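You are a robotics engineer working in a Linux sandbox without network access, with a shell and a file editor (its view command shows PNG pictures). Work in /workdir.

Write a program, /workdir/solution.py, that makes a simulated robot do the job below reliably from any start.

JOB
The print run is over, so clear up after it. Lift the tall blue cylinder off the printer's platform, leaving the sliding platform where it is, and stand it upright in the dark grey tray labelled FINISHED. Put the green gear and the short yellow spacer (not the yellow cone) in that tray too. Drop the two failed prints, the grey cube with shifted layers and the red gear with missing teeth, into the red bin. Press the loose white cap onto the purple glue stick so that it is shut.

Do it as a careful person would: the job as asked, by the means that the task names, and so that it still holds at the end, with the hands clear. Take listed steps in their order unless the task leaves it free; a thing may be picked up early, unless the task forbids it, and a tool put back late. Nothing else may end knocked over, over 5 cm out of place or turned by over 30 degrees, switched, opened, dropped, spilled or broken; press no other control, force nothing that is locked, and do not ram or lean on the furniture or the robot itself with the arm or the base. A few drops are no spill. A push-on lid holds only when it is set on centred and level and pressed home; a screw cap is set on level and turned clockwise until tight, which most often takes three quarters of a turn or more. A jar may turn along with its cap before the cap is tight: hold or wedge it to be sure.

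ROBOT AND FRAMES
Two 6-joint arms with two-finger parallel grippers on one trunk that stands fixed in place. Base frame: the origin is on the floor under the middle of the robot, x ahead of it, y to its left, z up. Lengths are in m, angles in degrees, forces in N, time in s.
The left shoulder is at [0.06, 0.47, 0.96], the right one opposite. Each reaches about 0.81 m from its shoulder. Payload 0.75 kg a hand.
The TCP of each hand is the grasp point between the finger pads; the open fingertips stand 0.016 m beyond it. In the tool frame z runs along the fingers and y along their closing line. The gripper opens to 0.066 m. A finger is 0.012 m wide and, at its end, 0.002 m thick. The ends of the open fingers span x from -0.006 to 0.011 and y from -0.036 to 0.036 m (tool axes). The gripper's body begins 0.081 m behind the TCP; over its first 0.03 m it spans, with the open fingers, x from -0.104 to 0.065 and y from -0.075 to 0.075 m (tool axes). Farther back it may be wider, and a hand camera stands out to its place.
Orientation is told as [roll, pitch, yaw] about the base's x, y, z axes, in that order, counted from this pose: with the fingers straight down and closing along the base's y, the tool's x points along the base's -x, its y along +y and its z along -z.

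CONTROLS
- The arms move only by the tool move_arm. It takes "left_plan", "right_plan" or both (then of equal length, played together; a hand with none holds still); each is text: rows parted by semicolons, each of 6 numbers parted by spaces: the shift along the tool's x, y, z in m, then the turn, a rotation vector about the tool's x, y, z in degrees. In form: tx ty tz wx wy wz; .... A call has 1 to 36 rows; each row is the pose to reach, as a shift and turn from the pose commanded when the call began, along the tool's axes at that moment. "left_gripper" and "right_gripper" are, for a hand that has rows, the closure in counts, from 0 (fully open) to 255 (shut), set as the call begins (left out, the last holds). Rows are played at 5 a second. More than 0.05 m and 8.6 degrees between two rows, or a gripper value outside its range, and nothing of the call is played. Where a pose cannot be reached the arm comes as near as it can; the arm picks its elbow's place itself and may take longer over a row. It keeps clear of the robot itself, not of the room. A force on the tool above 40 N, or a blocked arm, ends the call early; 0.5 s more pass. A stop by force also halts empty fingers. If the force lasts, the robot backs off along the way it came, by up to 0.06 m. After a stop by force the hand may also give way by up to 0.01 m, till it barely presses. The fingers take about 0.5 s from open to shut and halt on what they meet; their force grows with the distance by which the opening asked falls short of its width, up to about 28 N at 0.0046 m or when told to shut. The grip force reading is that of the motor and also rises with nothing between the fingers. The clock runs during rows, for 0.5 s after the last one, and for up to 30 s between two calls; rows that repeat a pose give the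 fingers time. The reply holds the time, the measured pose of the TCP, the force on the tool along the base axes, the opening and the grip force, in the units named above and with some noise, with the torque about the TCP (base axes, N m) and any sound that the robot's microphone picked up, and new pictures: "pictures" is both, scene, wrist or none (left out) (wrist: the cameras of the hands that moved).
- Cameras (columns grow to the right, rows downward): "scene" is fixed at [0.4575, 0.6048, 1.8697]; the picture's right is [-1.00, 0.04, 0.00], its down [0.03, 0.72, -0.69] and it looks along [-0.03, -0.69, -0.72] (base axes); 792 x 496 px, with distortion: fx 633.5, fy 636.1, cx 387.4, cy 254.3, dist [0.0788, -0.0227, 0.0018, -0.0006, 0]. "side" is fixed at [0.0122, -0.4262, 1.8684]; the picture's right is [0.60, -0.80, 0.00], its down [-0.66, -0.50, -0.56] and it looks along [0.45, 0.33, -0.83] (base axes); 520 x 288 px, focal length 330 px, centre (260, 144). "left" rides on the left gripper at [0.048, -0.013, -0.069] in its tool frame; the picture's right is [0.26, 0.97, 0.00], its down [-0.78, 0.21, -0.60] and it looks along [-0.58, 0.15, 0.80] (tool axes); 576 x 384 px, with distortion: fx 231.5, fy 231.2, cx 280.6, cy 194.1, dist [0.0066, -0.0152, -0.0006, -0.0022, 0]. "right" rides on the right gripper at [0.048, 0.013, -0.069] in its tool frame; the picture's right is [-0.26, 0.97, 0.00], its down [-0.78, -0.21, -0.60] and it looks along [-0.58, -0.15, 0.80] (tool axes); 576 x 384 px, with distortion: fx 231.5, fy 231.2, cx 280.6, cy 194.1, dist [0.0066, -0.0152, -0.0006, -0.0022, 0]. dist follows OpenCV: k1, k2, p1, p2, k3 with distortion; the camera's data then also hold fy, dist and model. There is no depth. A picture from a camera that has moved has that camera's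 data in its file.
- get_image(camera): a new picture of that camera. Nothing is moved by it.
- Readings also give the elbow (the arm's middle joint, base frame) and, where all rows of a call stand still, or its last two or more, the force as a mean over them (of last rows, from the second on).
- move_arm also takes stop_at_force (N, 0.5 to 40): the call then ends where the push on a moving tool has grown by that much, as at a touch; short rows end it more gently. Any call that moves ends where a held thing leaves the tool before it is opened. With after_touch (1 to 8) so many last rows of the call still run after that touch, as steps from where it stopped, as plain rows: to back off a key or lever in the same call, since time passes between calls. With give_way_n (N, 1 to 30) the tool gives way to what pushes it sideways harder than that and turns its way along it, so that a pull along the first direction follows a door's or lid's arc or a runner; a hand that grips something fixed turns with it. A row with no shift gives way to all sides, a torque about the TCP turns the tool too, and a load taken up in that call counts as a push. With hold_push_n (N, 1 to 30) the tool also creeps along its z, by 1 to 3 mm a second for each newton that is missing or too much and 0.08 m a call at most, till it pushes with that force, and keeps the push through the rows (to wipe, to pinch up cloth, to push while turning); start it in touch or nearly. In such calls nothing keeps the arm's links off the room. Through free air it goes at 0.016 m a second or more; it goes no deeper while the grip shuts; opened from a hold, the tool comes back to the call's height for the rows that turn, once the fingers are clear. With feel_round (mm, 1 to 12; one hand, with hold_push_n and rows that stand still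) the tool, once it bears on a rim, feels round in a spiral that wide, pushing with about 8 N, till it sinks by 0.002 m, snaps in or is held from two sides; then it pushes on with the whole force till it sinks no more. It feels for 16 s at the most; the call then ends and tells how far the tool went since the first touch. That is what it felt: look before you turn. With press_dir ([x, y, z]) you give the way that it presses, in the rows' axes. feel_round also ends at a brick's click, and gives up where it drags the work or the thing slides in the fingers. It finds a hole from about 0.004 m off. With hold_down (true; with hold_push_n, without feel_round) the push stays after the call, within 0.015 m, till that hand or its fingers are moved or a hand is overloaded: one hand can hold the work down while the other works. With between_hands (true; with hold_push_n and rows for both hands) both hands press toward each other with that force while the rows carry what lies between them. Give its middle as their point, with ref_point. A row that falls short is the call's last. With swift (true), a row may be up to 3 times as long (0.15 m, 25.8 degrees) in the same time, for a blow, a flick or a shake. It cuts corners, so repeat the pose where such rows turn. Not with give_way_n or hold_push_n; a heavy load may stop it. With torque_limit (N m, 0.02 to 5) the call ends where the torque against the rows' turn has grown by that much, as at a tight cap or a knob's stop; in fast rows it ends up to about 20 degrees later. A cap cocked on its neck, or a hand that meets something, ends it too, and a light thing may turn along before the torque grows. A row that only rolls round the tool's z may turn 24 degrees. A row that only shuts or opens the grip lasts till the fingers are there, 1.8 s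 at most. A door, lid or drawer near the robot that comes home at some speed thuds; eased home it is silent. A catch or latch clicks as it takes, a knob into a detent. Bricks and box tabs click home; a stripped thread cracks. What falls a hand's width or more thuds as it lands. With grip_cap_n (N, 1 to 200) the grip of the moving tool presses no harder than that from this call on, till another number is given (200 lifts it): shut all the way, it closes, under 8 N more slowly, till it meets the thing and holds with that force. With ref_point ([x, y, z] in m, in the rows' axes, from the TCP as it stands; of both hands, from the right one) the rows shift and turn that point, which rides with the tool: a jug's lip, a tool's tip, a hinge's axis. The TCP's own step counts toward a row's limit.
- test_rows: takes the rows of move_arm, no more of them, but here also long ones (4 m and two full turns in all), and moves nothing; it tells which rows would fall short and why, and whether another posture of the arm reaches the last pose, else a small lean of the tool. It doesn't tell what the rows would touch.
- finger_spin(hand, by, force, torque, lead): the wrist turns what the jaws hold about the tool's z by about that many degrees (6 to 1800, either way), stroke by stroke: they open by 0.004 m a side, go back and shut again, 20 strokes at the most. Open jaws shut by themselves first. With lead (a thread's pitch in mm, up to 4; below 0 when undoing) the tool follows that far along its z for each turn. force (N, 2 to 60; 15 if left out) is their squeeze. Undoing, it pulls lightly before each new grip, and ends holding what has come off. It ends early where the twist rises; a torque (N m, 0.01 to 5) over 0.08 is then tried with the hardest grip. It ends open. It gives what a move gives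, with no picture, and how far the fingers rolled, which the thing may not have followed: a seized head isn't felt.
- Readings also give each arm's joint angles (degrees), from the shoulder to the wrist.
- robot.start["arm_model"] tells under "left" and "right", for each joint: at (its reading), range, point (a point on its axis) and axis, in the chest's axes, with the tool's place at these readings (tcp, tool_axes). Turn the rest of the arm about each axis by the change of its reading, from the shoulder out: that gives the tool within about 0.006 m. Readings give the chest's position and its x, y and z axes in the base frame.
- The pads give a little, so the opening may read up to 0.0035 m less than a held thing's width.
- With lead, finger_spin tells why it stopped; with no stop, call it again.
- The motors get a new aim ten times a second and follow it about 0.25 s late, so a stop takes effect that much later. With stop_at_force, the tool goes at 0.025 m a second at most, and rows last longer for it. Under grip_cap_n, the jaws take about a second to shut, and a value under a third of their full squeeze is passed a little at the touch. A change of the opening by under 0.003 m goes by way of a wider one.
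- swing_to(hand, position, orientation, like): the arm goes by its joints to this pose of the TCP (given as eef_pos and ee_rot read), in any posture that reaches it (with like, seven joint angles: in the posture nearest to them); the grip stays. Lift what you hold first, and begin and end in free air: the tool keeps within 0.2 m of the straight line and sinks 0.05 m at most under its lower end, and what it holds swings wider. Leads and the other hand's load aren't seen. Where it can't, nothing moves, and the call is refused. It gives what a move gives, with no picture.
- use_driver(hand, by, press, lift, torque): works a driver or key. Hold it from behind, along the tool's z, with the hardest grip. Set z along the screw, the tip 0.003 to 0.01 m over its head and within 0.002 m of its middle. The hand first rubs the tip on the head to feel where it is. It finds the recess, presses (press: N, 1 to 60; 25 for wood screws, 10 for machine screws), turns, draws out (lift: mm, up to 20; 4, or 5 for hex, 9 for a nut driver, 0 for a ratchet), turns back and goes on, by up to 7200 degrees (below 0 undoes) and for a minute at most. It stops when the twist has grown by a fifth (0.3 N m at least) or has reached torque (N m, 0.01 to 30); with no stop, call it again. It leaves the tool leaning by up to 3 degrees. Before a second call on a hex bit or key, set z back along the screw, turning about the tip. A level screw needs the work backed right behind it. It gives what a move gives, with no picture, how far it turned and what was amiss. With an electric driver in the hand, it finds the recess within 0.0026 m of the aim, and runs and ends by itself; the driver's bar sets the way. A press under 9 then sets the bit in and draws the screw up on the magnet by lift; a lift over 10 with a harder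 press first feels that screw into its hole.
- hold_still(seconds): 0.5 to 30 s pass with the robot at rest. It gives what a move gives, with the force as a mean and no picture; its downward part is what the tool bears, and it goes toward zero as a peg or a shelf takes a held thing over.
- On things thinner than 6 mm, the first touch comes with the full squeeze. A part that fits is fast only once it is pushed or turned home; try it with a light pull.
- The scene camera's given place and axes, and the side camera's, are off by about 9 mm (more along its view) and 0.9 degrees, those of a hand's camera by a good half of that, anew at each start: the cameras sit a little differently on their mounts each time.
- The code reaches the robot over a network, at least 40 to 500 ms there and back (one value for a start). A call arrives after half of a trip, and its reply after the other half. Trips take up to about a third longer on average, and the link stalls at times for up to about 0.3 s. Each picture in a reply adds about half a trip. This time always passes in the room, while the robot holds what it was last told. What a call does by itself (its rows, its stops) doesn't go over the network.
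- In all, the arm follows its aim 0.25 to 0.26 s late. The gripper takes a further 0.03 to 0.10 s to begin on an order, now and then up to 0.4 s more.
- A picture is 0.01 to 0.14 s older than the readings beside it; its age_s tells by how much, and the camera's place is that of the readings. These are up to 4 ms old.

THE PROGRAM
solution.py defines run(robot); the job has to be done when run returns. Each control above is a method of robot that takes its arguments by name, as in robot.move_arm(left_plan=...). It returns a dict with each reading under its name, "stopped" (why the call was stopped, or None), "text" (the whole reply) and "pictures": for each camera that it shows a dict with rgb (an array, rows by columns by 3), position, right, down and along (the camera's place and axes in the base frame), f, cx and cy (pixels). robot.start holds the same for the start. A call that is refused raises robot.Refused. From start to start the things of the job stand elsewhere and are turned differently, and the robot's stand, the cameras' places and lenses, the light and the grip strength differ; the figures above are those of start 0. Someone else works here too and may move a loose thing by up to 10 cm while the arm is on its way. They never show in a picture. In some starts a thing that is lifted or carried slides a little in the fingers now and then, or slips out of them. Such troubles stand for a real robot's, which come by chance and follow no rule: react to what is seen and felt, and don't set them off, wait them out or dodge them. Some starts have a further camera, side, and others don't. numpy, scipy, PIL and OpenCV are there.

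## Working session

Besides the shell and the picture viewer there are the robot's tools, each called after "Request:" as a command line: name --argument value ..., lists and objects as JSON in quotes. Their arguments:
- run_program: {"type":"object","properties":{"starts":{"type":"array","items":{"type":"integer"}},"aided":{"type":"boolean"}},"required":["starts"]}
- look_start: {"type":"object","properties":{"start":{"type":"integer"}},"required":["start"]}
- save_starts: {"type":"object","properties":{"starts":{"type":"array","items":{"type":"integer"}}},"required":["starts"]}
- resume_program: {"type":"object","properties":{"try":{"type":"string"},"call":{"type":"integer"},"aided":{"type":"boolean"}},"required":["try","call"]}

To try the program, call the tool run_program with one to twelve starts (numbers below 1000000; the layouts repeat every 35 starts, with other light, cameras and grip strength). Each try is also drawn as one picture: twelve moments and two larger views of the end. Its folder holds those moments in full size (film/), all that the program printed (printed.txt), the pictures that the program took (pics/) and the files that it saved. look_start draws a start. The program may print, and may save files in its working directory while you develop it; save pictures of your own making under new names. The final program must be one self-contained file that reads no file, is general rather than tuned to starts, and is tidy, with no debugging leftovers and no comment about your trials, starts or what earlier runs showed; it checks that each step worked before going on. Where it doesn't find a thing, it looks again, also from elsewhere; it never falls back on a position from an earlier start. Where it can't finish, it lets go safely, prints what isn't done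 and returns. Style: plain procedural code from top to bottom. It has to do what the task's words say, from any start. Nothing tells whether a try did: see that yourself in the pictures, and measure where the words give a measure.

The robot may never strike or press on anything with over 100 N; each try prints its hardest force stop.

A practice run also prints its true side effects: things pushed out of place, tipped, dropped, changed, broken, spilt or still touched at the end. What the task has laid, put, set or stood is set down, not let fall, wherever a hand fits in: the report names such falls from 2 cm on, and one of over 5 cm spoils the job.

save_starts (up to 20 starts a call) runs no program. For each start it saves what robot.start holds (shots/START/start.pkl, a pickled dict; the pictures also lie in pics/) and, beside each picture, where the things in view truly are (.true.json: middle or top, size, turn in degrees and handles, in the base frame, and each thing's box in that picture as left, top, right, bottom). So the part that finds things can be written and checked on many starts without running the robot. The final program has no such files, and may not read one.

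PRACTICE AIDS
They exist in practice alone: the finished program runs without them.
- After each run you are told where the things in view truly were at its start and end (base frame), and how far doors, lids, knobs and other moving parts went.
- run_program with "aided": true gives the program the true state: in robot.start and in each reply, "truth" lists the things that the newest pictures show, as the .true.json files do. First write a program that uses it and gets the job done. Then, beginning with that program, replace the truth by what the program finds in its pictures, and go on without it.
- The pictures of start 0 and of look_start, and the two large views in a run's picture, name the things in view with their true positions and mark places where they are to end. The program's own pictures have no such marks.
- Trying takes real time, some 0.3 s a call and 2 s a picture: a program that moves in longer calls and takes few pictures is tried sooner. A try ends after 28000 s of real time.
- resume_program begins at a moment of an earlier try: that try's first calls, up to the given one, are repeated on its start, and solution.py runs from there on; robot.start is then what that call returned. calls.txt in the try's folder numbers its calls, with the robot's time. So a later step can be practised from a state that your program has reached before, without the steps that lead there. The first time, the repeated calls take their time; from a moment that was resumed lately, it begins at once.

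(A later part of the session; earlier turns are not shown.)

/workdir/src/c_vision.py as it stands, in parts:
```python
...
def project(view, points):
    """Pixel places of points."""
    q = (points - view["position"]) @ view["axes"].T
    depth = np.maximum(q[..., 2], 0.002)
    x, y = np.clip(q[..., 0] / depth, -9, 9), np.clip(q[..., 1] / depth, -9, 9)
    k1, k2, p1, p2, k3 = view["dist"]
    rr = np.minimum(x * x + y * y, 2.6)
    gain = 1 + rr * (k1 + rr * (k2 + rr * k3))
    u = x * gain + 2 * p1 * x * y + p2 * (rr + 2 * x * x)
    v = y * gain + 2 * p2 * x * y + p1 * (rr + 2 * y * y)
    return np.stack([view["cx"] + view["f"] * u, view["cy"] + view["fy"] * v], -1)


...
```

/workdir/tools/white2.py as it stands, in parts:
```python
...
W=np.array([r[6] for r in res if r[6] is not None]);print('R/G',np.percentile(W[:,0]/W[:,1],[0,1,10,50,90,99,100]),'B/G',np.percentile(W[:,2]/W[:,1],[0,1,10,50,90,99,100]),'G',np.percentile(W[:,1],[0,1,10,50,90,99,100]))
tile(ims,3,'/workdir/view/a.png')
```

Request:
run_program --starts '[2000,2003,2006,2009,2012,2015,2018,2021,2024,2027]'

```text
start 2000: the program ran to its end; ended at 230 s after 143 calls; force stops 0; side effects: none; picture: runs/020_start2000/film.png
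truly, at the start (base frame, m): cylinder middle [0.719, -0.182, 1.113], turned 90.0 degrees; finished tray top [0.56, -0.2, 0.944], turned 90.0 degrees; cube with shifted layers middle [0.426, -0.104, 0.952], turned -159.0 degrees; reject bin middle [0.58, 0.06, 1.002], turned 90.0 degrees; gear with missing teeth middle [0.411, 0.072, 0.948], turned -42.0 degrees; gear middle [0.447, -0.168, 0.948], turned -6.0 degrees; spacer middle [0.389, -0.359, 0.952], turned -3.0 degrees; glue stick middle [0.611, 0.29, 0.982], turned 128.0 degrees; glue stick cap middle [0.44, 0.16, 0.954], turned 90.0 degrees; bench scale tare button middle [0.664, 0.39, 0.959], slid to -0.0 (shut 0.0, open 0.002); finished tray middle [0.56, -0.2, 0.957], turned 90.0 degrees
truly, at the end (base frame, m): cylinder middle [0.584, -0.151, 1.013], turned 97.0 degrees; finished tray top [0.56, -0.2, 0.944], turned 90.0 degrees; cube with shifted layers middle [0.556, 0.026, 0.958], turned -80.0 degrees; reject bin middle [0.58, 0.06, 1.002], turned 90.0 degrees; gear with missing teeth middle [0.506, 0.061, 0.952], turned 16.0 degrees; gear middle [0.538, -0.216, 0.952], turned 22.0 degrees; spacer middle [0.597, -0.241, 0.956], turned -23.0 degrees; glue stick middle [0.61, 0.291, 0.982], turned 129.0 degrees; glue stick cap middle [0.61, 0.291, 1.022], turned 111.0 degrees; bench scale tare button middle [0.664, 0.39, 0.959], slid to -0.0 (shut 0.0, open 0.002); finished tray middle [0.56, -0.2, 0.957], turned 90.0 degrees
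truly, parts that move: bench scale tare button slides from 0 (shut) to 2 (open) mm: -0 at the start, -0 to -0 on the way, -0 at the end; print platform slides from 0 (shut) to 160 (open) mm: 0 at the start, 0 to 0 on the way, 0 at the end; upright cable chain slides from -2 (shut) to 168 (open) mm: 0.2 at the start, 0.2 to 0.3 on the way, 0.3 at the end; printer stop key slides from 0 (shut) to 3 (open) mm: -0 at the start, -0 to -0 on the way, -0 at the end; printer heat key slides from 0 (shut) to 3 (open) mm: -0 at the start, -0 to -0 on the way, -0 at the end; print head slides from -5 (shut) to 125 (open) mm: -0 at the start, -0 to -0 on the way, -0 at the end; printer park key slides from 0 (shut) to 3 (open) mm: -0 at the start, -0 to -0 on the way, -0 at the end; filament feed lever turns from 0 (shut) to 60 (open) degrees: -0 at the start, -0 to -0 on the way, -0 at the end
All done.

start 2003: the program ran to its end; ended at 268 s after 144 calls; force stops 0; side effects: none; picture: runs/020_start2003/film.png
truly, at the start (base frame, m): cylinder middle [0.669, -0.132, 1.113], turned 90.0 degrees; finished tray top [0.51, -0.15, 0.944], turned 90.0 degrees; cube with shifted layers middle [0.394, -0.099, 0.952], turned 3.0 degrees; reject bin middle [0.53, 0.11, 1.002], turned 90.0 degrees; gear with missing teeth middle [0.344, 0.127, 0.948], turned 149.0 degrees; gear middle [0.325, -0.041, 0.948], turned 110.0 degrees; spacer middle [0.33, -0.127, 0.952], turned -91.0 degrees; glue stick middle [0.387, 0.295, 0.982], turned -3.0 degrees; glue stick cap middle [0.39, 0.21, 0.954], turned 90.0 degrees; bench scale tare button middle [0.614, 0.44, 0.959], slid to -0.0 (shut 0.0, open 0.002); finished tray middle [0.51, -0.15, 0.957], turned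 90.0 degrees; cube with shifted layers middle [0.496, 0.134, 0.956], turned -179.0 degrees; cone middle [0.633, 0.685, 0.971], turned 136.0 degrees
truly, at the end (base frame, m): cylinder middle [0.531, -0.101, 1.013], turned 97.0 degrees; finished tray top [0.51, -0.149, 0.944], turned 90.0 degrees; cube with shifted layers middle [0.508, 0.089, 0.957], turned -9.0 degrees; reject bin middle [0.53, 0.11, 1.002], turned 90.0 degrees; gear with missing teeth middle [0.463, 0.073, 0.952], turned 157.0 degrees; gear middle [0.487, -0.167, 0.952], turned 58.0 degrees; spacer middle [0.544, -0.193, 0.956], turned -122.0 degrees; glue stick middle [0.386, 0.295, 0.982], turned -3.0 degrees; glue stick cap middle [0.386, 0.295, 1.022], turned 70.0 degrees; bench scale tare button middle [0.614, 0.44, 0.959], slid to -0.0 (shut 0.0, open 0.002); cube with shifted layers middle [0.496, 0.134, 0.956], turned -179.0 degrees
truly, parts that move: bench scale tare button slides from 0 (shut) to 2 (open) mm: -0 at the start, -0 to -0 on the way, -0 at the end; printer print key slides from 0 (shut) to 3 (open) mm: -0 at the start, -0 to -0 on the way, -0 at the end; printer home key slides from 0 (shut) to 3 (open) mm: -0 at the start, -0 to -0 on the way, -0 at the end; print platform slides from 0 (shut) to 160 (open) mm: 0 at the start, 0 to 0 on the way, 0 at the end; printer stop key slides from 0 (shut) to 3 (open) mm: -0 at the start, -0 to -0 on the way, -0 at the end; printer heat key slides from 0 (shut) to 3 (open) mm: -0 at the start, -0 to -0 on the way, -0 at the end; upright cable chain slides from -2 (shut) to 168 (open) mm: 0.2 at the start, 0.2 to 0.3 on the way, 0.3 at the end; print head slides from -5 (shut) to 125 (open) mm: -0 at the start, -0 to -0 on the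 way, -0 at the end
All done.

start 2006: the program ran to its end; ended at 244 s after 146 calls; force stops 0; side effects: none; picture: runs/020_start2006/film.png
truly, at the start (base frame, m): cylinder middle [0.669, -0.332, 1.113], turned 90.0 degrees; finished tray top [0.497, -0.412, 0.944], turned -89.0 degrees; cube with shifted layers middle [0.361, -0.258, 0.952], turned 20.0 degrees; reject bin middle [0.53, -0.09, 1.002], turned 90.0 degrees; gear with missing teeth middle [0.35, -0.107, 0.948], turned 45.0 degrees; gear middle [0.434, -0.255, 0.948], turned -139.0 degrees; spacer middle [0.356, -0.512, 0.952], turned -75.0 degrees; glue stick middle [0.374, 0.118, 0.982], turned 6.0 degrees; finished tray middle [0.497, -0.412, 0.957], turned -89.0 degrees; cone middle [0.633, 0.485, 0.971], turned 136.0 degrees; star knob middle [0.633, 0.585, 0.958], turned 116.0 degrees; sample tray middle [0.665, 0.535, 0.955], turned 87.0 degrees; print platform middle [0.689, -0.332, 1.036], slid to 0.0 (shut 0.0, open 0.16); bench scale tare button middle [0.614, 0.24, 0.959], slid to -0.0 (shut 0.0, open 0.002); gear middle [0.695, 0.485, 0.952], turned 162.0 degrees
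truly, at the end (base frame, m): cylinder middle [0.52, -0.359, 1.013], turned 91.0 degrees; finished tray top [0.497, -0.412, 0.944], turned -89.0 degrees; reject bin middle [0.53, -0.09, 1.002], turned 90.0 degrees; gear with missing teeth middle [0.463, -0.119, 0.952], turned 36.0 degrees; gear middle [0.475, -0.429, 0.952], turned 102.0 degrees; spacer middle [0.534, -0.453, 0.956], turned -60.0 degrees; glue stick middle [0.372, 0.118, 0.982], turned 6.0 degrees; finished tray middle [0.497, -0.412, 0.957], turned -89.0 degrees; glue stick cap middle [0.372, 0.118, 1.022], turned 91.0 degrees; cone middle [0.633, 0.485, 0.971], turned 136.0 degrees; sample tray middle [0.665, 0.535, 0.955], turned 87.0 degrees; print platform middle [0.689, -0.332, 1.036], slid to 0.0 (shut 0.0, open 0.16); bench scale tare button middle [0.614, 0.24, 0.959], slid to -0.0 (shut 0.0, open 0.002)
truly, parts that move: print platform slides from 0 (shut) to 160 (open) mm: 0 at the start, 0 to 0 on the way, 0 at the end; bench scale tare button slides from 0 (shut) to 2 (open) mm: -0 at the start, -0 to -0 on the way, -0 at the end; printer stop key slides from 0 (shut) to 3 (open) mm: -0 at the start, -0 to -0 on the way, -0 at the end; printer print key slides from 0 (shut) to 3 (open) mm: -0 at the start, -0 to -0 on the way, -0 at the end; printer home key slides from 0 (shut) to 3 (open) mm: -0 at the start, -0 to -0 on the way, -0 at the end; printer park key slides from 0 (shut) to 3 (open) mm: -0 at the start, -0 to -0 on the way, -0 at the end; printer heat key slides from 0 (shut) to 3 (open) mm: -0 at the start, -0 to -0 on the way, -0 at the end; upright cable chain slides from -2 (shut) to 168 (open) mm: 0.2 at the start, 0.2 to 0.2 on the way, 0.2 at the end
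All done.

start 2009: the program ran to its end; ended at 238 s after 146 calls; force stops 0; side effects: none; picture: runs/020_start2009/film.png
truly, at the start (base frame, m): cylinder middle [0.669, -0.232, 1.113], turned 90.0 degrees; finished tray top [0.51, -0.25, 0.944], turned 90.0 degrees; cube with shifted layers middle [0.395, -0.132, 0.952], turned 66.0 degrees; reject bin middle [0.53, 0.01, 1.002], turned 90.0 degrees; gear with missing teeth middle [0.341, 0.035, 0.948], turned -85.0 degrees; gear middle [0.363, -0.206, 0.948], turned 10.0 degrees; spacer middle [0.471, -0.399, 0.952], turned 114.0 degrees; glue stick middle [0.389, 0.164, 0.982], turned 130.0 degrees; finished tray middle [0.51, -0.25, 0.957], turned 90.0 degrees; bench scale tare button middle [0.614, 0.34, 0.959], slid to -0.0 (shut 0.0, open 0.002); cone middle [0.633, 0.585, 0.971], turned 136.0 degrees; glue stick cap middle [0.39, 0.11, 0.954], turned 90.0 degrees; star knob middle [0.633, 0.685, 0.958], turned 116.0 degrees
truly, at the end (base frame, m): cylinder middle [0.533, -0.194, 1.013], turned 97.0 degrees; finished tray top [0.51, -0.248, 0.944], turned 90.0 degrees; cube with shifted layers middle [0.525, -0.007, 0.956], turned 81.0 degrees; reject bin middle [0.53, 0.01, 1.002], turned 90.0 degrees; gear with missing teeth middle [0.464, -0.024, 0.952], turned -98.0 degrees; gear middle [0.486, -0.266, 0.952], turned -43.0 degrees; spacer middle [0.545, -0.291, 0.956], turned 85.0 degrees; glue stick middle [0.391, 0.163, 0.982], turned 130.0 degrees; glue stick cap middle [0.391, 0.163, 1.022], turned 15.0 degrees; finished tray middle [0.51, -0.248, 0.957], turned 90.0 degrees; bench scale tare button middle [0.614, 0.34, 0.959], slid to -0.0 (shut 0.0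, open 0.002); cone middle [0.633, 0.585, 0.971], turned 136.0 degrees
truly, parts that move: bench scale tare button slides from 0 (shut) to 2 (open) mm: -0 at the start, -0 to -0 on the way, -0 at the end; print platform slides from 0 (shut) to 160 (open) mm: 0 at the start, 0 to 0 on the way, 0 at the end; printer stop key slides from 0 (shut) to 3 (open) mm: -0 at the start, -0 to -0 on the way, -0 at the end; printer heat key slides from 0 (shut) to 3 (open) mm: -0 at the start, -0 to -0 on the way, -0 at the end; printer print key slides from 0 (shut) to 3 (open) mm: -0 at the start, -0 to -0 on the way, -0 at the end; upright cable chain slides from -2 (shut) to 168 (open) mm: 0.2 at the start, 0.2 to 0.2 on the way, 0.2 at the end; print head slides from -5 (shut) to 125 (open) mm: -0 at the start, -0 to -0 on the way, -0 at the end; filament feed lever turns from 0 (shut) to 60 (open) degrees: -0 at the start, -0 to -0 on the way, -0 at the end
All done.

start 2012: the program ran to its end; ended at 238 s after 158 calls; force stops 0; side effects: none; picture: runs/020_start2012/film.png
truly, at the start (base frame, m): cylinder middle [0.719, -0.382, 1.113], turned 90.0 degrees; finished tray top [0.56, -0.4, 0.944], turned 90.0 degrees; cube with shifted layers middle [0.393, -0.307, 0.952], turned 83.0 degrees; reject bin middle [0.58, -0.14, 1.002], turned 90.0 degrees; gear with missing teeth middle [0.399, -0.166, 0.948], turned 130.0 degrees; gear middle [0.382, -0.39, 0.948], turned 145.0 degrees; spacer middle [0.376, -0.473, 0.952], turned 46.0 degrees; glue stick middle [0.605, 0.127, 0.982], turned 141.0 degrees; finished tray middle [0.56, -0.4, 0.957], turned 90.0 degrees; cone middle [0.683, 0.435, 0.971], turned 136.0 degrees; star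 knob middle [0.683, 0.535, 0.958], turned 116.0 degrees
truly, at the end (base frame, m): cylinder middle [0.589, -0.355, 1.013], turned 94.0 degrees; finished tray top [0.559, -0.401, 0.944], turned 90.0 degrees; cube with shifted layers middle [0.579, -0.133, 0.956], turned 45.0 degrees; reject bin middle [0.58, -0.14, 1.002], turned 90.0 degrees; gear middle [0.54, -0.419, 0.952], turned 139.0 degrees; spacer middle [0.597, -0.444, 0.956], turned 54.0 degrees; glue stick middle [0.608, 0.127, 0.982], turned 141.0 degrees; finished tray middle [0.559, -0.401, 0.957], turned 90.0 degrees; cone middle [0.683, 0.435, 0.971], turned 136.0 degrees; star knob middle [0.683, 0.535, 0.958], turned 116.0 degrees
truly, parts that move: bench scale tare button slides from 0 (shut) to 2 (open) mm: -0 at the start, -0 to -0 on the way, -0 at the end; print platform slides from 0 (shut) to 160 (open) mm: 0 at the start, 0 to 0 on the way, 0 at the end; upright cable chain slides from -2 (shut) to 168 (open) mm: 0.2 at the start, 0.2 to 0.3 on the way, 0.3 at the end; printer stop key slides from 0 (shut) to 3 (open) mm: -0 at the start, -0 to -0 on the way, -0 at the end; print head slides from -5 (shut) to 125 (open) mm: -0 at the start, -0 to -0 on the way, -0 at the end; printer heat key slides from 0 (shut) to 3 (open) mm: -0 at the start, -0 to -0 on the way, -0 at the end; printer park key slides from 0 (shut) to 3 (open) mm: -0 at the start, -0 to -0 on the way, -0 at the end; filament feed lever turns from 0 (shut) to 60 (open) degrees: -0 at the start, -0 to -0 on the way, -0 at the end
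All done.

start 2015: the program ran to its end; ended at 220 s after 144 calls; force stops 0; side effects: none; picture: runs/020_start2015/film.png
truly, at the start (base frame, m): cylinder middle [0.719, -0.182, 1.113], turned 90.0 degrees; finished tray top [0.531, -0.2, 0.944], turned 86.0 degrees; cube with shifted layers middle [0.424, -0.006, 0.952], turned 149.0 degrees; reject bin middle [0.58, 0.06, 1.002], turned 90.0 degrees; gear with missing teeth middle [0.377, 0.069, 0.948], turned 74.0 degrees; gear middle [0.375, -0.193, 0.948], turned 13.0 degrees; spacer middle [0.397, -0.378, 0.952], turned 152.0 degrees; glue stick middle [0.62, 0.209, 0.982], turned -171.0 degrees; glue stick cap middle [0.44, 0.16, 0.954], turned 90.0 degrees; finished tray middle [0.531, -0.2, 0.957], turned 86.0 degrees; bench scale tare button middle [0.664, 0.39, 0.959], slid to -0.0 (shut 0.0, open 0.002)
truly, at the end (base frame, m): cylinder middle [0.558, -0.158, 1.013], turned 103.0 degrees; finished tray top [0.531, -0.203, 0.944], turned 86.0 degrees; cube with shifted layers middle [0.558, 0.03, 0.956], turned 142.0 degrees; reject bin middle [0.58, 0.06, 1.002], turned 90.0 degrees; gear with missing teeth middle [0.515, 0.028, 0.965], turned 47.0 degrees; gear middle [0.508, -0.219, 0.952], turned -28.0 degrees; spacer middle [0.563, -0.247, 0.956], turned 154.0 degrees; glue stick middle [0.621, 0.208, 0.982], turned -171.0 degrees; bench scale tare button middle [0.664, 0.39, 0.959], slid to -0.0 (shut 0.0, open 0.002); finished tray middle [0.531, -0.203, 0.957], turned 86.0 degrees; glue stick cap middle [0.621, 0.208, 1.022], turned 106.0 degrees
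truly, parts that move: bench scale tare button slides from 0 (shut) to 2 (open) mm: -0 at the start, -0 to -0 on the way, -0 at the end; print platform slides from 0 (shut) to 160 (open) mm: 0 at the start, 0 to 0 on the way, -0 at the end; upright cable chain slides from -2 (shut) to 168 (open) mm: 0.2 at the start, 0.2 to 0.3 on the way, 0.3 at the end; printer stop key slides from 0 (shut) to 3 (open) mm: -0 at the start, -0 to -0 on the way, -0 at the end; printer heat key slides from 0 (shut) to 3 (open) mm: -0 at the start, -0 to -0 on the way, -0 at the end; print head slides from -5 (shut) to 125 (open) mm: -0 at the start, -0 to -0 on the way, -0 at the end; printer park key slides from 0 (shut) to 3 (open) mm: -0 at the start, -0 to -0 on the way, -0 at the end; filament feed lever turns from 0 (shut) to 60 (open) degrees: -0 at the start, -0 to -0 on the way, -0 at the end
All done.

start 2018: the program ran to its end; ended at 239 s after 148 calls; force stops 0; side effects: none; picture: runs/020_start2018/film.png
truly, at the start (base frame, m): cylinder middle [0.669, -0.232, 1.113], turned 90.0 degrees; finished tray top [0.498, -0.222, 0.944], turned -90.0 degrees; cube with shifted layers middle [0.37, -0.092, 0.952], turned 90.0 degrees; reject bin middle [0.53, 0.01, 1.002], turned 90.0 degrees; gear with missing teeth middle [0.33, 0.002, 0.948], turned 30.0 degrees; gear middle [0.358, -0.201, 0.948], turned 26.0 degrees; spacer middle [0.39, -0.381, 0.952], turned -180.0 degrees; glue stick middle [0.429, 0.313, 0.982], turned -130.0 degrees; finished tray middle [0.498, -0.222, 0.957], turned -90.0 degrees; bench scale tare button middle [0.614, 0.34, 0.959], slid to -0.0 (shut 0.0, open 0.002); cone middle [0.633, 0.585, 0.971], turned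 136.0 degrees; glue stick cap middle [0.39, 0.11, 0.954], turned 90.0 degrees; star knob middle [0.633, 0.685, 0.958], turned 116.0 degrees
truly, at the end (base frame, m): cylinder middle [0.521, -0.171, 1.013], turned 101.0 degrees; finished tray top [0.498, -0.222, 0.944], turned -90.0 degrees; cube with shifted layers middle [0.531, -0.041, 0.958], turned 173.0 degrees; reject bin middle [0.53, 0.01, 1.002], turned 90.0 degrees; gear with missing teeth middle [0.473, -0.039, 0.972], turned 14.0 degrees; gear middle [0.476, -0.239, 0.952], turned -17.0 degrees; spacer middle [0.532, -0.266, 0.956], turned 179.0 degrees; glue stick middle [0.431, 0.312, 0.982], turned -130.0 degrees; glue stick cap middle [0.431, 0.312, 1.022], turned 116.0 degrees; finished tray middle [0.498, -0.222, 0.957], turned -90.0 degrees; bench scale tare button middle [0.614, 0.34, 0.959], slid to -0.0 (shut 0.0, open 0.002); cone middle [0.633, 0.585, 0.971], turned 136.0 degrees
truly, parts that move: bench scale tare button slides from 0 (shut) to 2 (open) mm: -0 at the start, -0 to -0 on the way, -0 at the end; print platform slides from 0 (shut) to 160 (open) mm: 0 at the start, 0 to 0 on the way, 0 at the end; printer stop key slides from 0 (shut) to 3 (open) mm: -0 at the start, -0 to -0 on the way, -0 at the end; printer heat key slides from 0 (shut) to 3 (open) mm: -0 at the start, -0 to -0 on the way, -0 at the end; upright cable chain slides from -2 (shut) to 168 (open) mm: 0.2 at the start, 0.2 to 0.2 on the way, 0.2 at the end; print head slides from -5 (shut) to 125 (open) mm: -0 at the start, -0 to -0 on the way, -0 at the end; filament feed lever turns from 0 (shut) to 60 (open) degrees: -0 at the start, -0 to -0 on the way, -0 at the end; printer gantry slides from 0 (shut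) to 168 (open) mm: 0.5 at the start, 0.5 to 0.6 on the way, 0.6 at the end
All done.

start 2021: the program ran to its end; ended at 256 s after 154 calls; force stops 0; side effects: none; picture: runs/020_start2021/film.png
truly, at the start (base frame, m): cylinder middle [0.619, -0.382, 1.113], turned 90.0 degrees; finished tray top [0.46, -0.4, 0.944], turned 90.0 degrees; cube with shifted layers middle [0.271, -0.221, 0.952], turned 27.0 degrees; reject bin middle [0.48, -0.14, 1.002], turned 90.0 degrees; gear with missing teeth middle [0.305, -0.15, 0.948], turned 54.0 degrees; gear middle [0.313, -0.344, 0.948], turned -84.0 degrees; spacer middle [0.269, -0.458, 0.952], turned 101.0 degrees; glue stick middle [0.472, 0.134, 0.982], turned 46.0 degrees; finished tray middle [0.46, -0.4, 0.957], turned 90.0 degrees; cone middle [0.583, 0.435, 0.971], turned 136.0 degrees; star knob middle [0.583, 0.535, 0.958], turned 116.0 degrees; print platform middle [0.639, -0.382, 1.036], slid to 0.0 (shut 0.0, open 0.16); sample tray middle [0.615, 0.485, 0.955], turned 87.0 degrees; gear middle [0.645, 0.435, 0.952], turned 162.0 degrees; test cube middle [0.645, 0.535, 0.956], turned 163.0 degrees; bench scale tare button middle [0.564, 0.19, 0.959], slid to -0.0 (shut 0.0, open 0.002)
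truly, at the end (base frame, m): cylinder middle [0.488, -0.345, 1.013], turned 99.0 degrees; finished tray top [0.46, -0.4, 0.944], turned 90.0 degrees; reject bin middle [0.48, -0.14, 1.002], turned 90.0 degrees; gear with missing teeth middle [0.412, -0.168, 0.952], turned 58.0 degrees; gear middle [0.438, -0.417, 0.952], turned -87.0 degrees; spacer middle [0.496, -0.443, 0.956], turned 108.0 degrees; glue stick middle [0.472, 0.133, 0.982], turned 45.0 degrees; finished tray middle [0.46, -0.4, 0.957], turned 90.0 degrees; cone middle [0.583, 0.435, 0.971], turned 136.0 degrees; print platform middle [0.639, -0.382, 1.036], slid to 0.0 (shut 0.0, open 0.16); sample tray middle [0.615, 0.485, 0.955], turned 87.0 degrees; glue stick cap middle [0.472, 0.133, 1.022], turned 110.0 degrees; gear middle [0.645, 0.435, 0.952], turned 162.0 degrees; bench scale tare button middle [0.564, 0.19, 0.959], slid to -0.0 (shut 0.0, open 0.002)
truly, parts that move: print platform slides from 0 (shut) to 160 (open) mm: 0 at the start, 0 to 0 on the way, 0 at the end; bench scale tare button slides from 0 (shut) to 2 (open) mm: -0 at the start, -0 to -0 on the way, -0 at the end; printer stop key slides from 0 (shut) to 3 (open) mm: -0 at the start, -0 to -0 on the way, -0 at the end; printer heat key slides from 0 (shut) to 3 (open) mm: -0 at the start, -0 to -0 on the way, -0 at the end; printer print key slides from 0 (shut) to 3 (open) mm: -0 at the start, -0 to -0 on the way, -0 at the end; printer home key slides from 0 (shut) to 3 (open) mm: -0 at the start, -0 to -0 on the way, -0 at the end; printer park key slides from 0 (shut) to 3 (open) mm: -0 at the start, -0 to -0 on the way, -0 at the end; upright cable chain slides from -2 (shut) to 168 (open) mm: 0.2 at the start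, 0.2 to 0.2 on the way, 0.2 at the end
All done.

start 2024: the program ran to its end; ended at 248 s after 157 calls; force stops 0; side effects: none; picture: runs/020_start2024/film.png
truly, at the start (base frame, m): cylinder middle [0.669, -0.332, 1.113], turned 90.0 degrees; finished tray top [0.51, -0.35, 0.944], turned 90.0 degrees; cube with shifted layers middle [0.331, -0.144, 0.952], turned -90.0 degrees; reject bin middle [0.53, -0.09, 1.002], turned 90.0 degrees; gear with missing teeth middle [0.329, -0.058, 0.948], turned -80.0 degrees; gear middle [0.323, -0.237, 0.948], turned 5.0 degrees; spacer middle [0.364, -0.365, 0.952], turned -35.0 degrees; glue stick middle [0.509, 0.029, 0.982], turned -116.0 degrees; finished tray middle [0.51, -0.35, 0.957], turned 90.0 degrees; cone middle [0.633, 0.485, 0.971], turned 136.0 degrees; star knob middle [0.633, 0.585, 0.958], turned 116.0 degrees; sample tray middle [0.665, 0.535, 0.955], turned 87.0 degrees; print platform middle [0.689, -0.332, 1.036], slid to 0.0 (shut 0.0, open 0.16); bench scale tare button middle [0.614, 0.24, 0.959], slid to -0.0 (shut 0.0, open 0.002); gear middle [0.695, 0.485, 0.952], turned 162.0 degrees
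truly, at the end (base frame, m): cylinder middle [0.539, -0.299, 1.013], turned 94.0 degrees; finished tray top [0.51, -0.349, 0.944], turned 90.0 degrees; cube with shifted layers middle [0.548, -0.063, 0.956], turned -139.0 degrees; reject bin middle [0.53, -0.09, 1.002], turned 90.0 degrees; gear middle [0.49, -0.367, 0.952], turned -36.0 degrees; spacer middle [0.549, -0.394, 0.956], turned -55.0 degrees; glue stick middle [0.51, 0.03, 0.982], turned -116.0 degrees; finished tray middle [0.51, -0.349, 0.957], turned 90.0 degrees; cone middle [0.633, 0.485, 0.971], turned 136.0 degrees; star knob middle [0.633, 0.585, 0.958], turned 116.0 degrees; sample tray middle [0.665, 0.535, 0.955], turned 87.0 degrees; print platform middle [0.689, -0.332, 1.036], slid to 0.0 (shut 0.0, open 0.16)
truly, parts that move: print platform slides from 0 (shut) to 160 (open) mm: 0 at the start, 0 to 0 on the way, 0 at the end; bench scale tare button slides from 0 (shut) to 2 (open) mm: -0 at the start, -0 to -0 on the way, -0 at the end; printer stop key slides from 0 (shut) to 3 (open) mm: -0 at the start, -0 to -0 on the way, -0 at the end; printer print key slides from 0 (shut) to 3 (open) mm: -0 at the start, -0 to -0 on the way, -0 at the end; printer home key slides from 0 (shut) to 3 (open) mm: -0 at the start, -0 to -0 on the way, -0 at the end; printer park key slides from 0 (shut) to 3 (open) mm: -0 at the start, -0 to -0 on the way, -0 at the end; upright cable chain slides from -2 (shut) to 168 (open) mm: 0.2 at the start, 0.2 to 0.2 on the way, 0.2 at the end; print head slides from -5 (shut) to 125 (open) mm: -0 at the start, -0 to -0 on the way, -0 at the end
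All done.

start 2027: the program ran to its end; ended at 255 s after 152 calls; force stops 0; side effects: none; picture: runs/020_start2027/film.png
truly, at the start (base frame, m): cylinder middle [0.669, -0.332, 1.113], turned 90.0 degrees; finished tray top [0.51, -0.35, 0.944], turned 90.0 degrees; cube with shifted layers middle [0.32, -0.197, 0.952], turned -141.0 degrees; reject bin middle [0.53, -0.09, 1.002], turned 90.0 degrees; gear with missing teeth middle [0.364, -0.069, 0.948], turned 91.0 degrees; gear middle [0.324, -0.302, 0.948], turned 169.0 degrees; spacer middle [0.373, -0.474, 0.952], turned 91.0 degrees; glue stick middle [0.439, 0.203, 0.982], turned 115.0 degrees; finished tray middle [0.51, -0.35, 0.957], turned 90.0 degrees; cone middle [0.633, 0.485, 0.971], turned 136.0 degrees; star knob middle [0.633, 0.585, 0.958], turned 116.0 degrees; sample tray middle [0.665, 0.535, 0.955], turned 87.0 degrees; print platform middle [0.689, -0.332, 1.036], slid to 0.0 (shut 0.0, open 0.16); bench scale tare button middle [0.614, 0.24, 0.959], slid to -0.0 (shut 0.0, open 0.002); gear middle [0.695, 0.485, 0.952], turned 162.0 degrees
truly, at the end (base frame, m): cylinder middle [0.534, -0.301, 1.013], turned 96.0 degrees; finished tray top [0.51, -0.35, 0.944], turned 90.0 degrees; cube with shifted layers middle [0.553, -0.062, 0.956], turned -138.0 degrees; reject bin middle [0.53, -0.09, 1.002], turned 90.0 degrees; gear with missing teeth middle [0.461, -0.119, 0.952], turned 96.0 degrees; gear middle [0.491, -0.369, 0.952], turned 140.0 degrees; spacer middle [0.547, -0.393, 0.956], turned 103.0 degrees; glue stick middle [0.439, 0.203, 0.982], turned 115.0 degrees; glue stick cap middle [0.439, 0.203, 1.022], turned 109.0 degrees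; finished tray middle [0.51, -0.35, 0.957], turned 90.0 degrees; cone middle [0.633, 0.485, 0.971], turned 136.0 degrees; star knob middle [0.633, 0.585, 0.958], turned 116.0 degrees; sample tray middle [0.665, 0.535, 0.955], turned 87.0 degrees; print platform middle [0.689, -0.332, 1.036], slid to 0.0 (shut 0.0, open 0.16); bench scale tare button middle [0.614, 0.24, 0.959], slid to -0.0 (shut 0.0, open 0.002)
truly, parts that move: print platform slides from 0 (shut) to 160 (open) mm: 0 at the start, 0 to 0 on the way, 0 at the end; bench scale tare button slides from 0 (shut) to 2 (open) mm: -0 at the start, -0 to -0 on the way, -0 at the end; printer stop key slides from 0 (shut) to 3 (open) mm: -0 at the start, -0 to -0 on the way, -0 at the end; printer heat key slides from 0 (shut) to 3 (open) mm: -0 at the start, -0 to -0 on the way, -0 at the end; printer print key slides from 0 (shut) to 3 (open) mm: -0 at the start, -0 to -0 on the way, -0 at the end; printer home key slides from 0 (shut) to 3 (open) mm: -0 at the start, -0 to -0 on the way, -0 at the end; printer park key slides from 0 (shut) to 3 (open) mm: -0 at the start, -0 to -0 on the way, -0 at the end; upright cable chain slides from -2 (shut) to 168 (open) mm: 0.2 at the start, 0.2 to 0.2 on the way, 0.2 at the end
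All done.
```

View /workdir/runs/020_start2012/film.png

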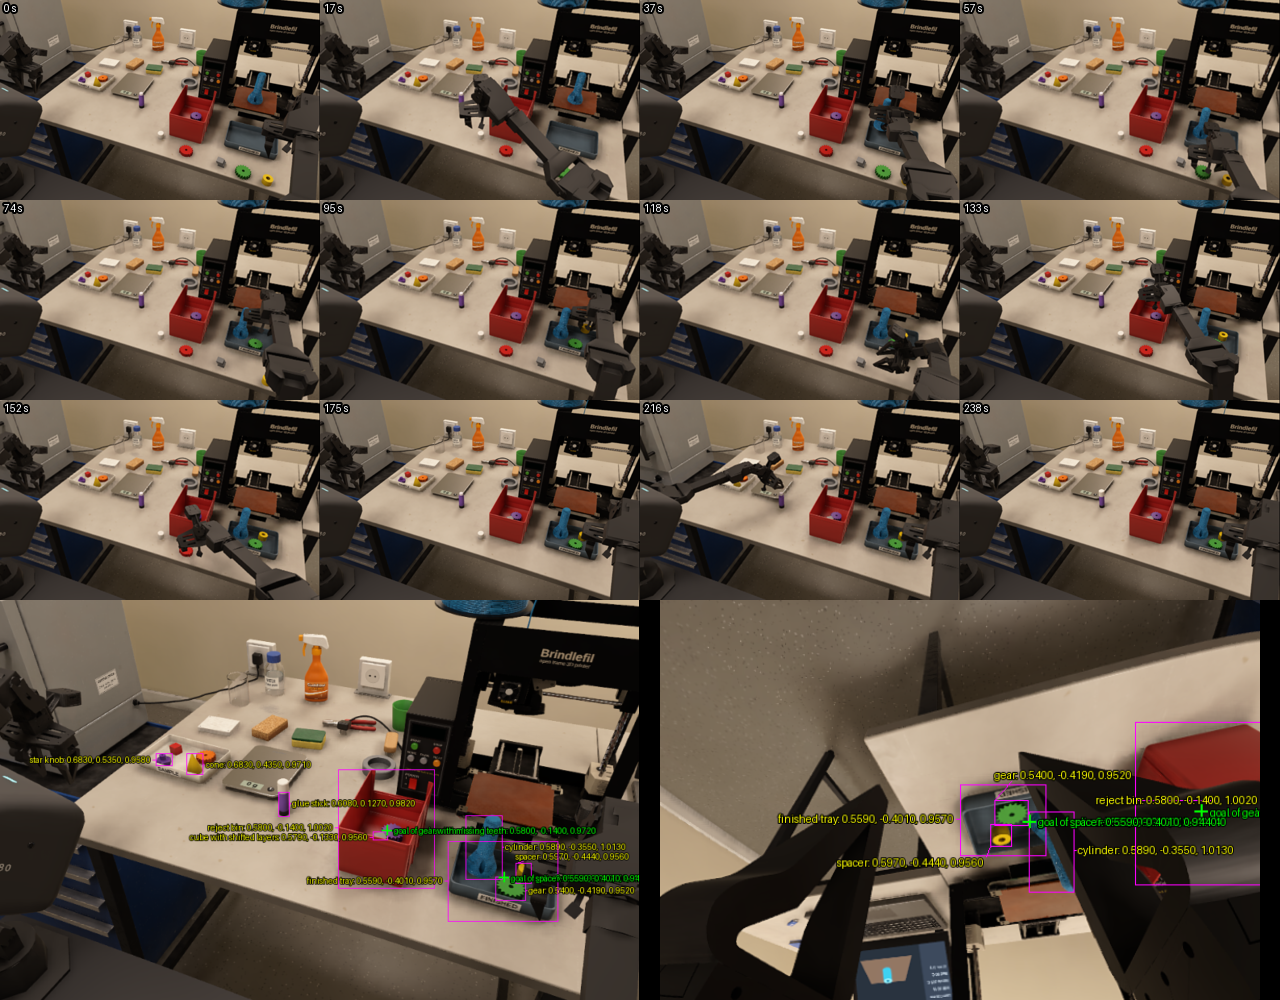

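```bash
cd /workdir && for s in 2006 2012 2021 2024; do echo == $s; ls runs/020_start$s runs/020_start$s/film | tr '\n' ' '; echo; ls runs/020_start$s/pics | grep png | tail -22 | tr '\n' ' '; echo; done; tail -50 runs/020_start2012/calls.txt | cut -c1-130
```

```text
== 2006
runs/020_start2006: calls.txt film film.png pics printed.txt solution.py  runs/020_start2006/film: 00_0s.png 01_19s.png 02_40s.png 03_58s.png 04_75s.png 05_92s.png 06_112s.png 07_138s.png 08_155s.png 09_184s.png 10_221s.png 11_244s.png 
092_right.png 094_right.png 101_right.png 104_right.png 105_scene.png 112_scene.png 113_side.png 117_right.png 119_right.png 125_right.png 127_right.png 133_scene.png 134_side.png 137_left.png 139_left.png 145_left.png 147_left.png 150_left.png 168_left.png 171_scene.png 172_side.png 174_right.png 
== 2012
runs/020_start2012: calls.txt film film.png pics printed.txt solution.py  runs/020_start2012/film: 00_0s.png 01_17s.png 02_37s.png 03_57s.png 04_74s.png 05_95s.png 06_118s.png 07_133s.png 08_152s.png 09_175s.png 10_216s.png 11_238s.png 
111_scene.png 112_side.png 116_right.png 118_right.png 125_right.png 127_right.png 133_scene.png 134_side.png 136_left.png 138_left.png 142_left.png 144_left.png 153_left.png 155_left.png 158_left.png 160_left.png 164_left.png 166_left.png 170_left.png 184_left.png 186_scene.png 187_side.png 
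== 2021
runs/020_start2021: calls.txt film film.png pics printed.txt solution.py  runs/020_start2021/film: 00_0s.png 01_18s.png 02_38s.png 03_49s.png 04_68s.png 05_91s.png 06_109s.png 07_135s.png 08_162s.png 09_183s.png 10_229s.png 11_256s.png 
108_right.png 110_right.png 116_right.png 118_right.png 119_scene.png 125_scene.png 126_side.png 130_right.png 132_right.png 137_right.png 140_right.png 145_scene.png 146_side.png 149_left.png 151_left.png 157_left.png 159_left.png 163_left.png 177_left.png 179_scene.png 180_side.png 182_right.png 
== 2024
runs/020_start2024: calls.txt film film.png pics printed.txt solution.py  runs/020_start2024/film: 00_0s.png 01_17s.png 02_37s.png 03_54s.png 04_75s.png 05_92s.png 06_112s.png 07_134s.png 08_155s.png 09_188s.png 10_222s.png 11_248s.png 
103_right.png 110_right.png 113_right.png 114_scene.png 121_scene.png 122_side.png 126_right.png 128_right.png 134_right.png 136_right.png 142_scene.png 143_side.png 145_left.png 148_left.png 151_left.png 156_left.png 159_left.png 164_left.png 181_left.png 183_scene.png 184_side.png 186_right.png 
109 174.8 s get_image
110 175.0 s get_image
111 178.3 s move_arm
112 179.2 s move_arm
113 181.9 s move_arm
114 182.7 s move_arm
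115 184.4 s move_arm
116 186.8 s move_arm
117 187.5 s move_arm
118 189.3 s move_arm
119 190.1 s move_arm
120 191.6 s move_arm
121 192.6 s move_arm
122 193.6 s move_arm
123 194.6 s move_arm
124 196.0 s move_arm
125 197.4 s move_arm
126 198.8 s move_arm
127 199.6 s move_arm
128 203.1 s move_arm
129 203.9 s move_arm
130 205.0 s move_arm
131 205.8 s move_arm
132 207.3 s move_arm
133 208.1 s move_arm
134 209.2 s move_arm
135 210.4 s move_arm
136 211.5 s move_arm
137 212.3 s move_arm
138 214.0 s move_arm
139 214.8 s move_arm
140 215.9 s move_arm
141 216.9 s move_arm
142 217.8 s move_arm
143 219.1 s move_arm
144 220.1 s move_arm
145 221.3 s move_arm
146 222.3 s move_arm
147 223.3 s move_arm
148 224.3 s move_arm
149 225.3 s move_arm
150 226.7 s move_arm
151 228.3 s move_arm
152 229.5 s move_arm
153 231.0 s move_arm
154 232.8 s move_arm
155 233.6 s move_arm
156 237.1 s move_arm
157 237.2 s get_image
158 237.4 s get_image
```

```bash
cd /workdir && cat > tools/endview.py <<'EOF'
import sys,glob,json,cv2,numpy as np,re
# usage: endview.py run:binx,biny:stickx,sticky ...
rows=[]
def crop(f,p,r):
    j=json.load(open(f[:-4]+'.json'));im=cv2.imread(f)
    g=lambda *ks:next(j[k] for k in ks if k in j)
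    q=np.array([j['right'],j['down'],j['along']])@(np.array(p)-j['position'])
    fx=g('f','fx');u,v=j['cx']+fx*q[0]/q[2],j['cy']+fx*q[1]/q[2];h=max(int(r*fx/q[2]),12)
    return cv2.resize(cv2.getRectSubPix(im,(2*h,2*h),(float(u),float(v))),(300,300),interpolation=cv2.INTER_CUBIC)
for a in sys.argv[1:]:
    d,b,s=a.split(':');b=[*map(float,b.split(',')),.98];s=[*map(float,s.split(',')),1.0]
    last=lambda c:(sorted(glob.glob(f'runs/{d}/pics/*_{c}.png')) or [None])[-1]
    t=[crop(last(c),p,r) if last(c) else np.zeros((300,300,3),np.uint8) for c,p,r in (('side',b,.16),('scene',b,.16),('scene',s,.08),('left',s,.07))]
    row=np.hstack(t);cv2.putText(row,d,(4,16),0,.55,(0,255,255),2);rows.append(row)
cv2.imwrite('view/a.png',np.vstack(rows))
EOF
cat runs/020_start2012/pics/187_side.json | head -c 600; python3 tools/endview.py 020_start2006:0.53,-0.09:0.372,0.118 020_start2012:0.58,-0.14:0.608,0.127 020_start2021:0.48,-0.14:0.472,0.133 020_start2024:0.53,-0.09:0.51,0.03
```

```text
{"position": [0.7559, -0.7695, 1.7298], "right": [0.8662, 0.4996, 0.0], "down": [0.3713, -0.6438, -0.669], "along": [-0.3343, 0.5795, -0.7433], "f": 309.9, "cx": 260.0, "cy": 144.0, "age_s": 0.045}
```

View /workdir/view/a.png

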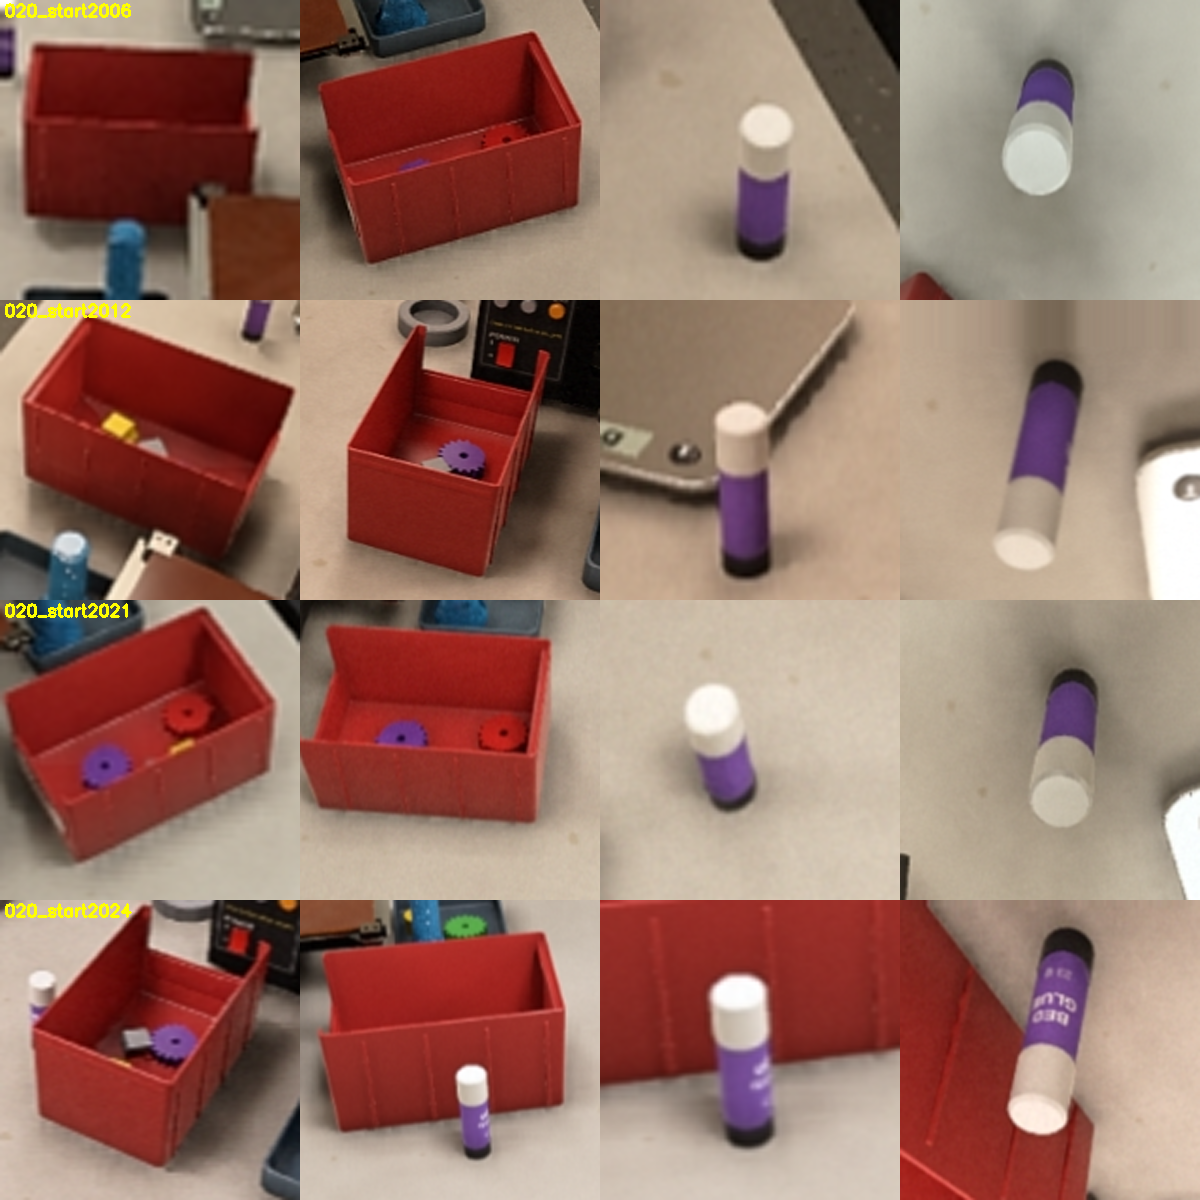

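```bash
cd /workdir && python3 - <<'EOF'
import cv2,numpy as np
rows=[]
for d,a,b in (('2006','pics/104_right','pics/127_right'),('2012','pics/127_right','pics/184_left'),('2021','pics/118_right','pics/140_right'),('2024','pics/136_right','pics/181_left')):
    import glob
    fs=[f'runs/020_start{d}/{a}.png',f'runs/020_start{d}/{b}.png',sorted(glob.glob(f'runs/020_start{d}/pics/*_scene.png'))[-1]]
    t=[]
    for f in fs:
        im=cv2.imread(f);im=cv2.resize(im,(480,310),interpolation=cv2.INTER_AREA);cv2.putText(im,f[14:18]+' '+f.split('/')[-1],(4,16),0,.55,(0,255,255),2);t.append(im)
    rows.append(np.hstack(t))
cv2.imwrite('view/a.png',np.vstack(rows))
EOF
```

```text
(no output)
```

View /workdir/view/a.png

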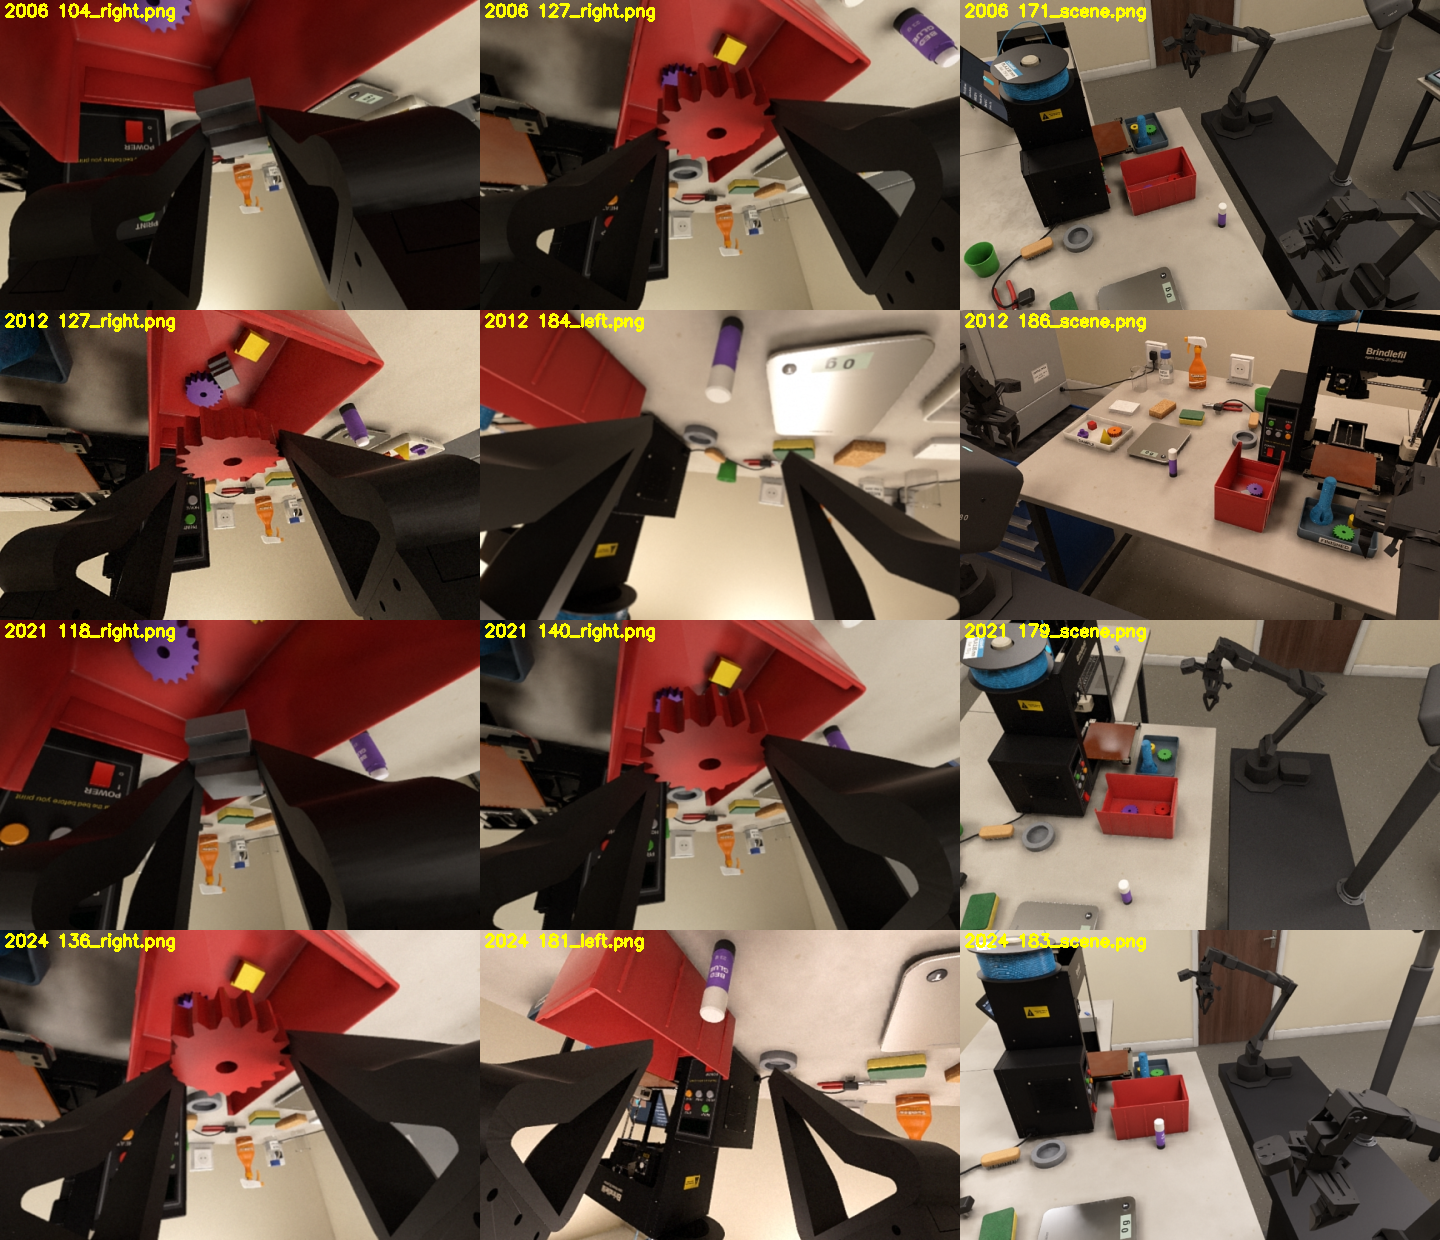

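```bash
cd /workdir && for s in 2006 2012 2021 2024; do tail -1 runs/020_start$s/calls.txt; done; cat > exp/peek.py <<'EOF'
import numpy as np
def run(robot):
    t=robot.get_image(camera="scene")["truth"]
    b=next(x["centre"] for x in t if x["name"]=="reject bin")
    robot.swing_to(hand="right",position=[0.33,b[1]-0.1,1.2],orientation=[0,-10,0])
    seen={}
    for dx in (-0.07,-0.01):
        robot.swing_to(hand="right",position=[b[0]+dx,b[1],1.17],orientation=[0,0,20])
        r=robot.get_image(camera="right")
        for x in r["truth"]:
            if x["name"] in("cube with shifted layers","gear with missing teeth","glue stick cap"): seen[x["name"],tuple(np.round(x["centre"],3).tolist())]=1
    print("bin",b,list(seen))
EOF
cp exp/peek.py solution.py
```

```text
146 244.4 s move_arm
158 237.4 s get_image
154 255.8 s move_arm
157 247.5 s move_arm
```

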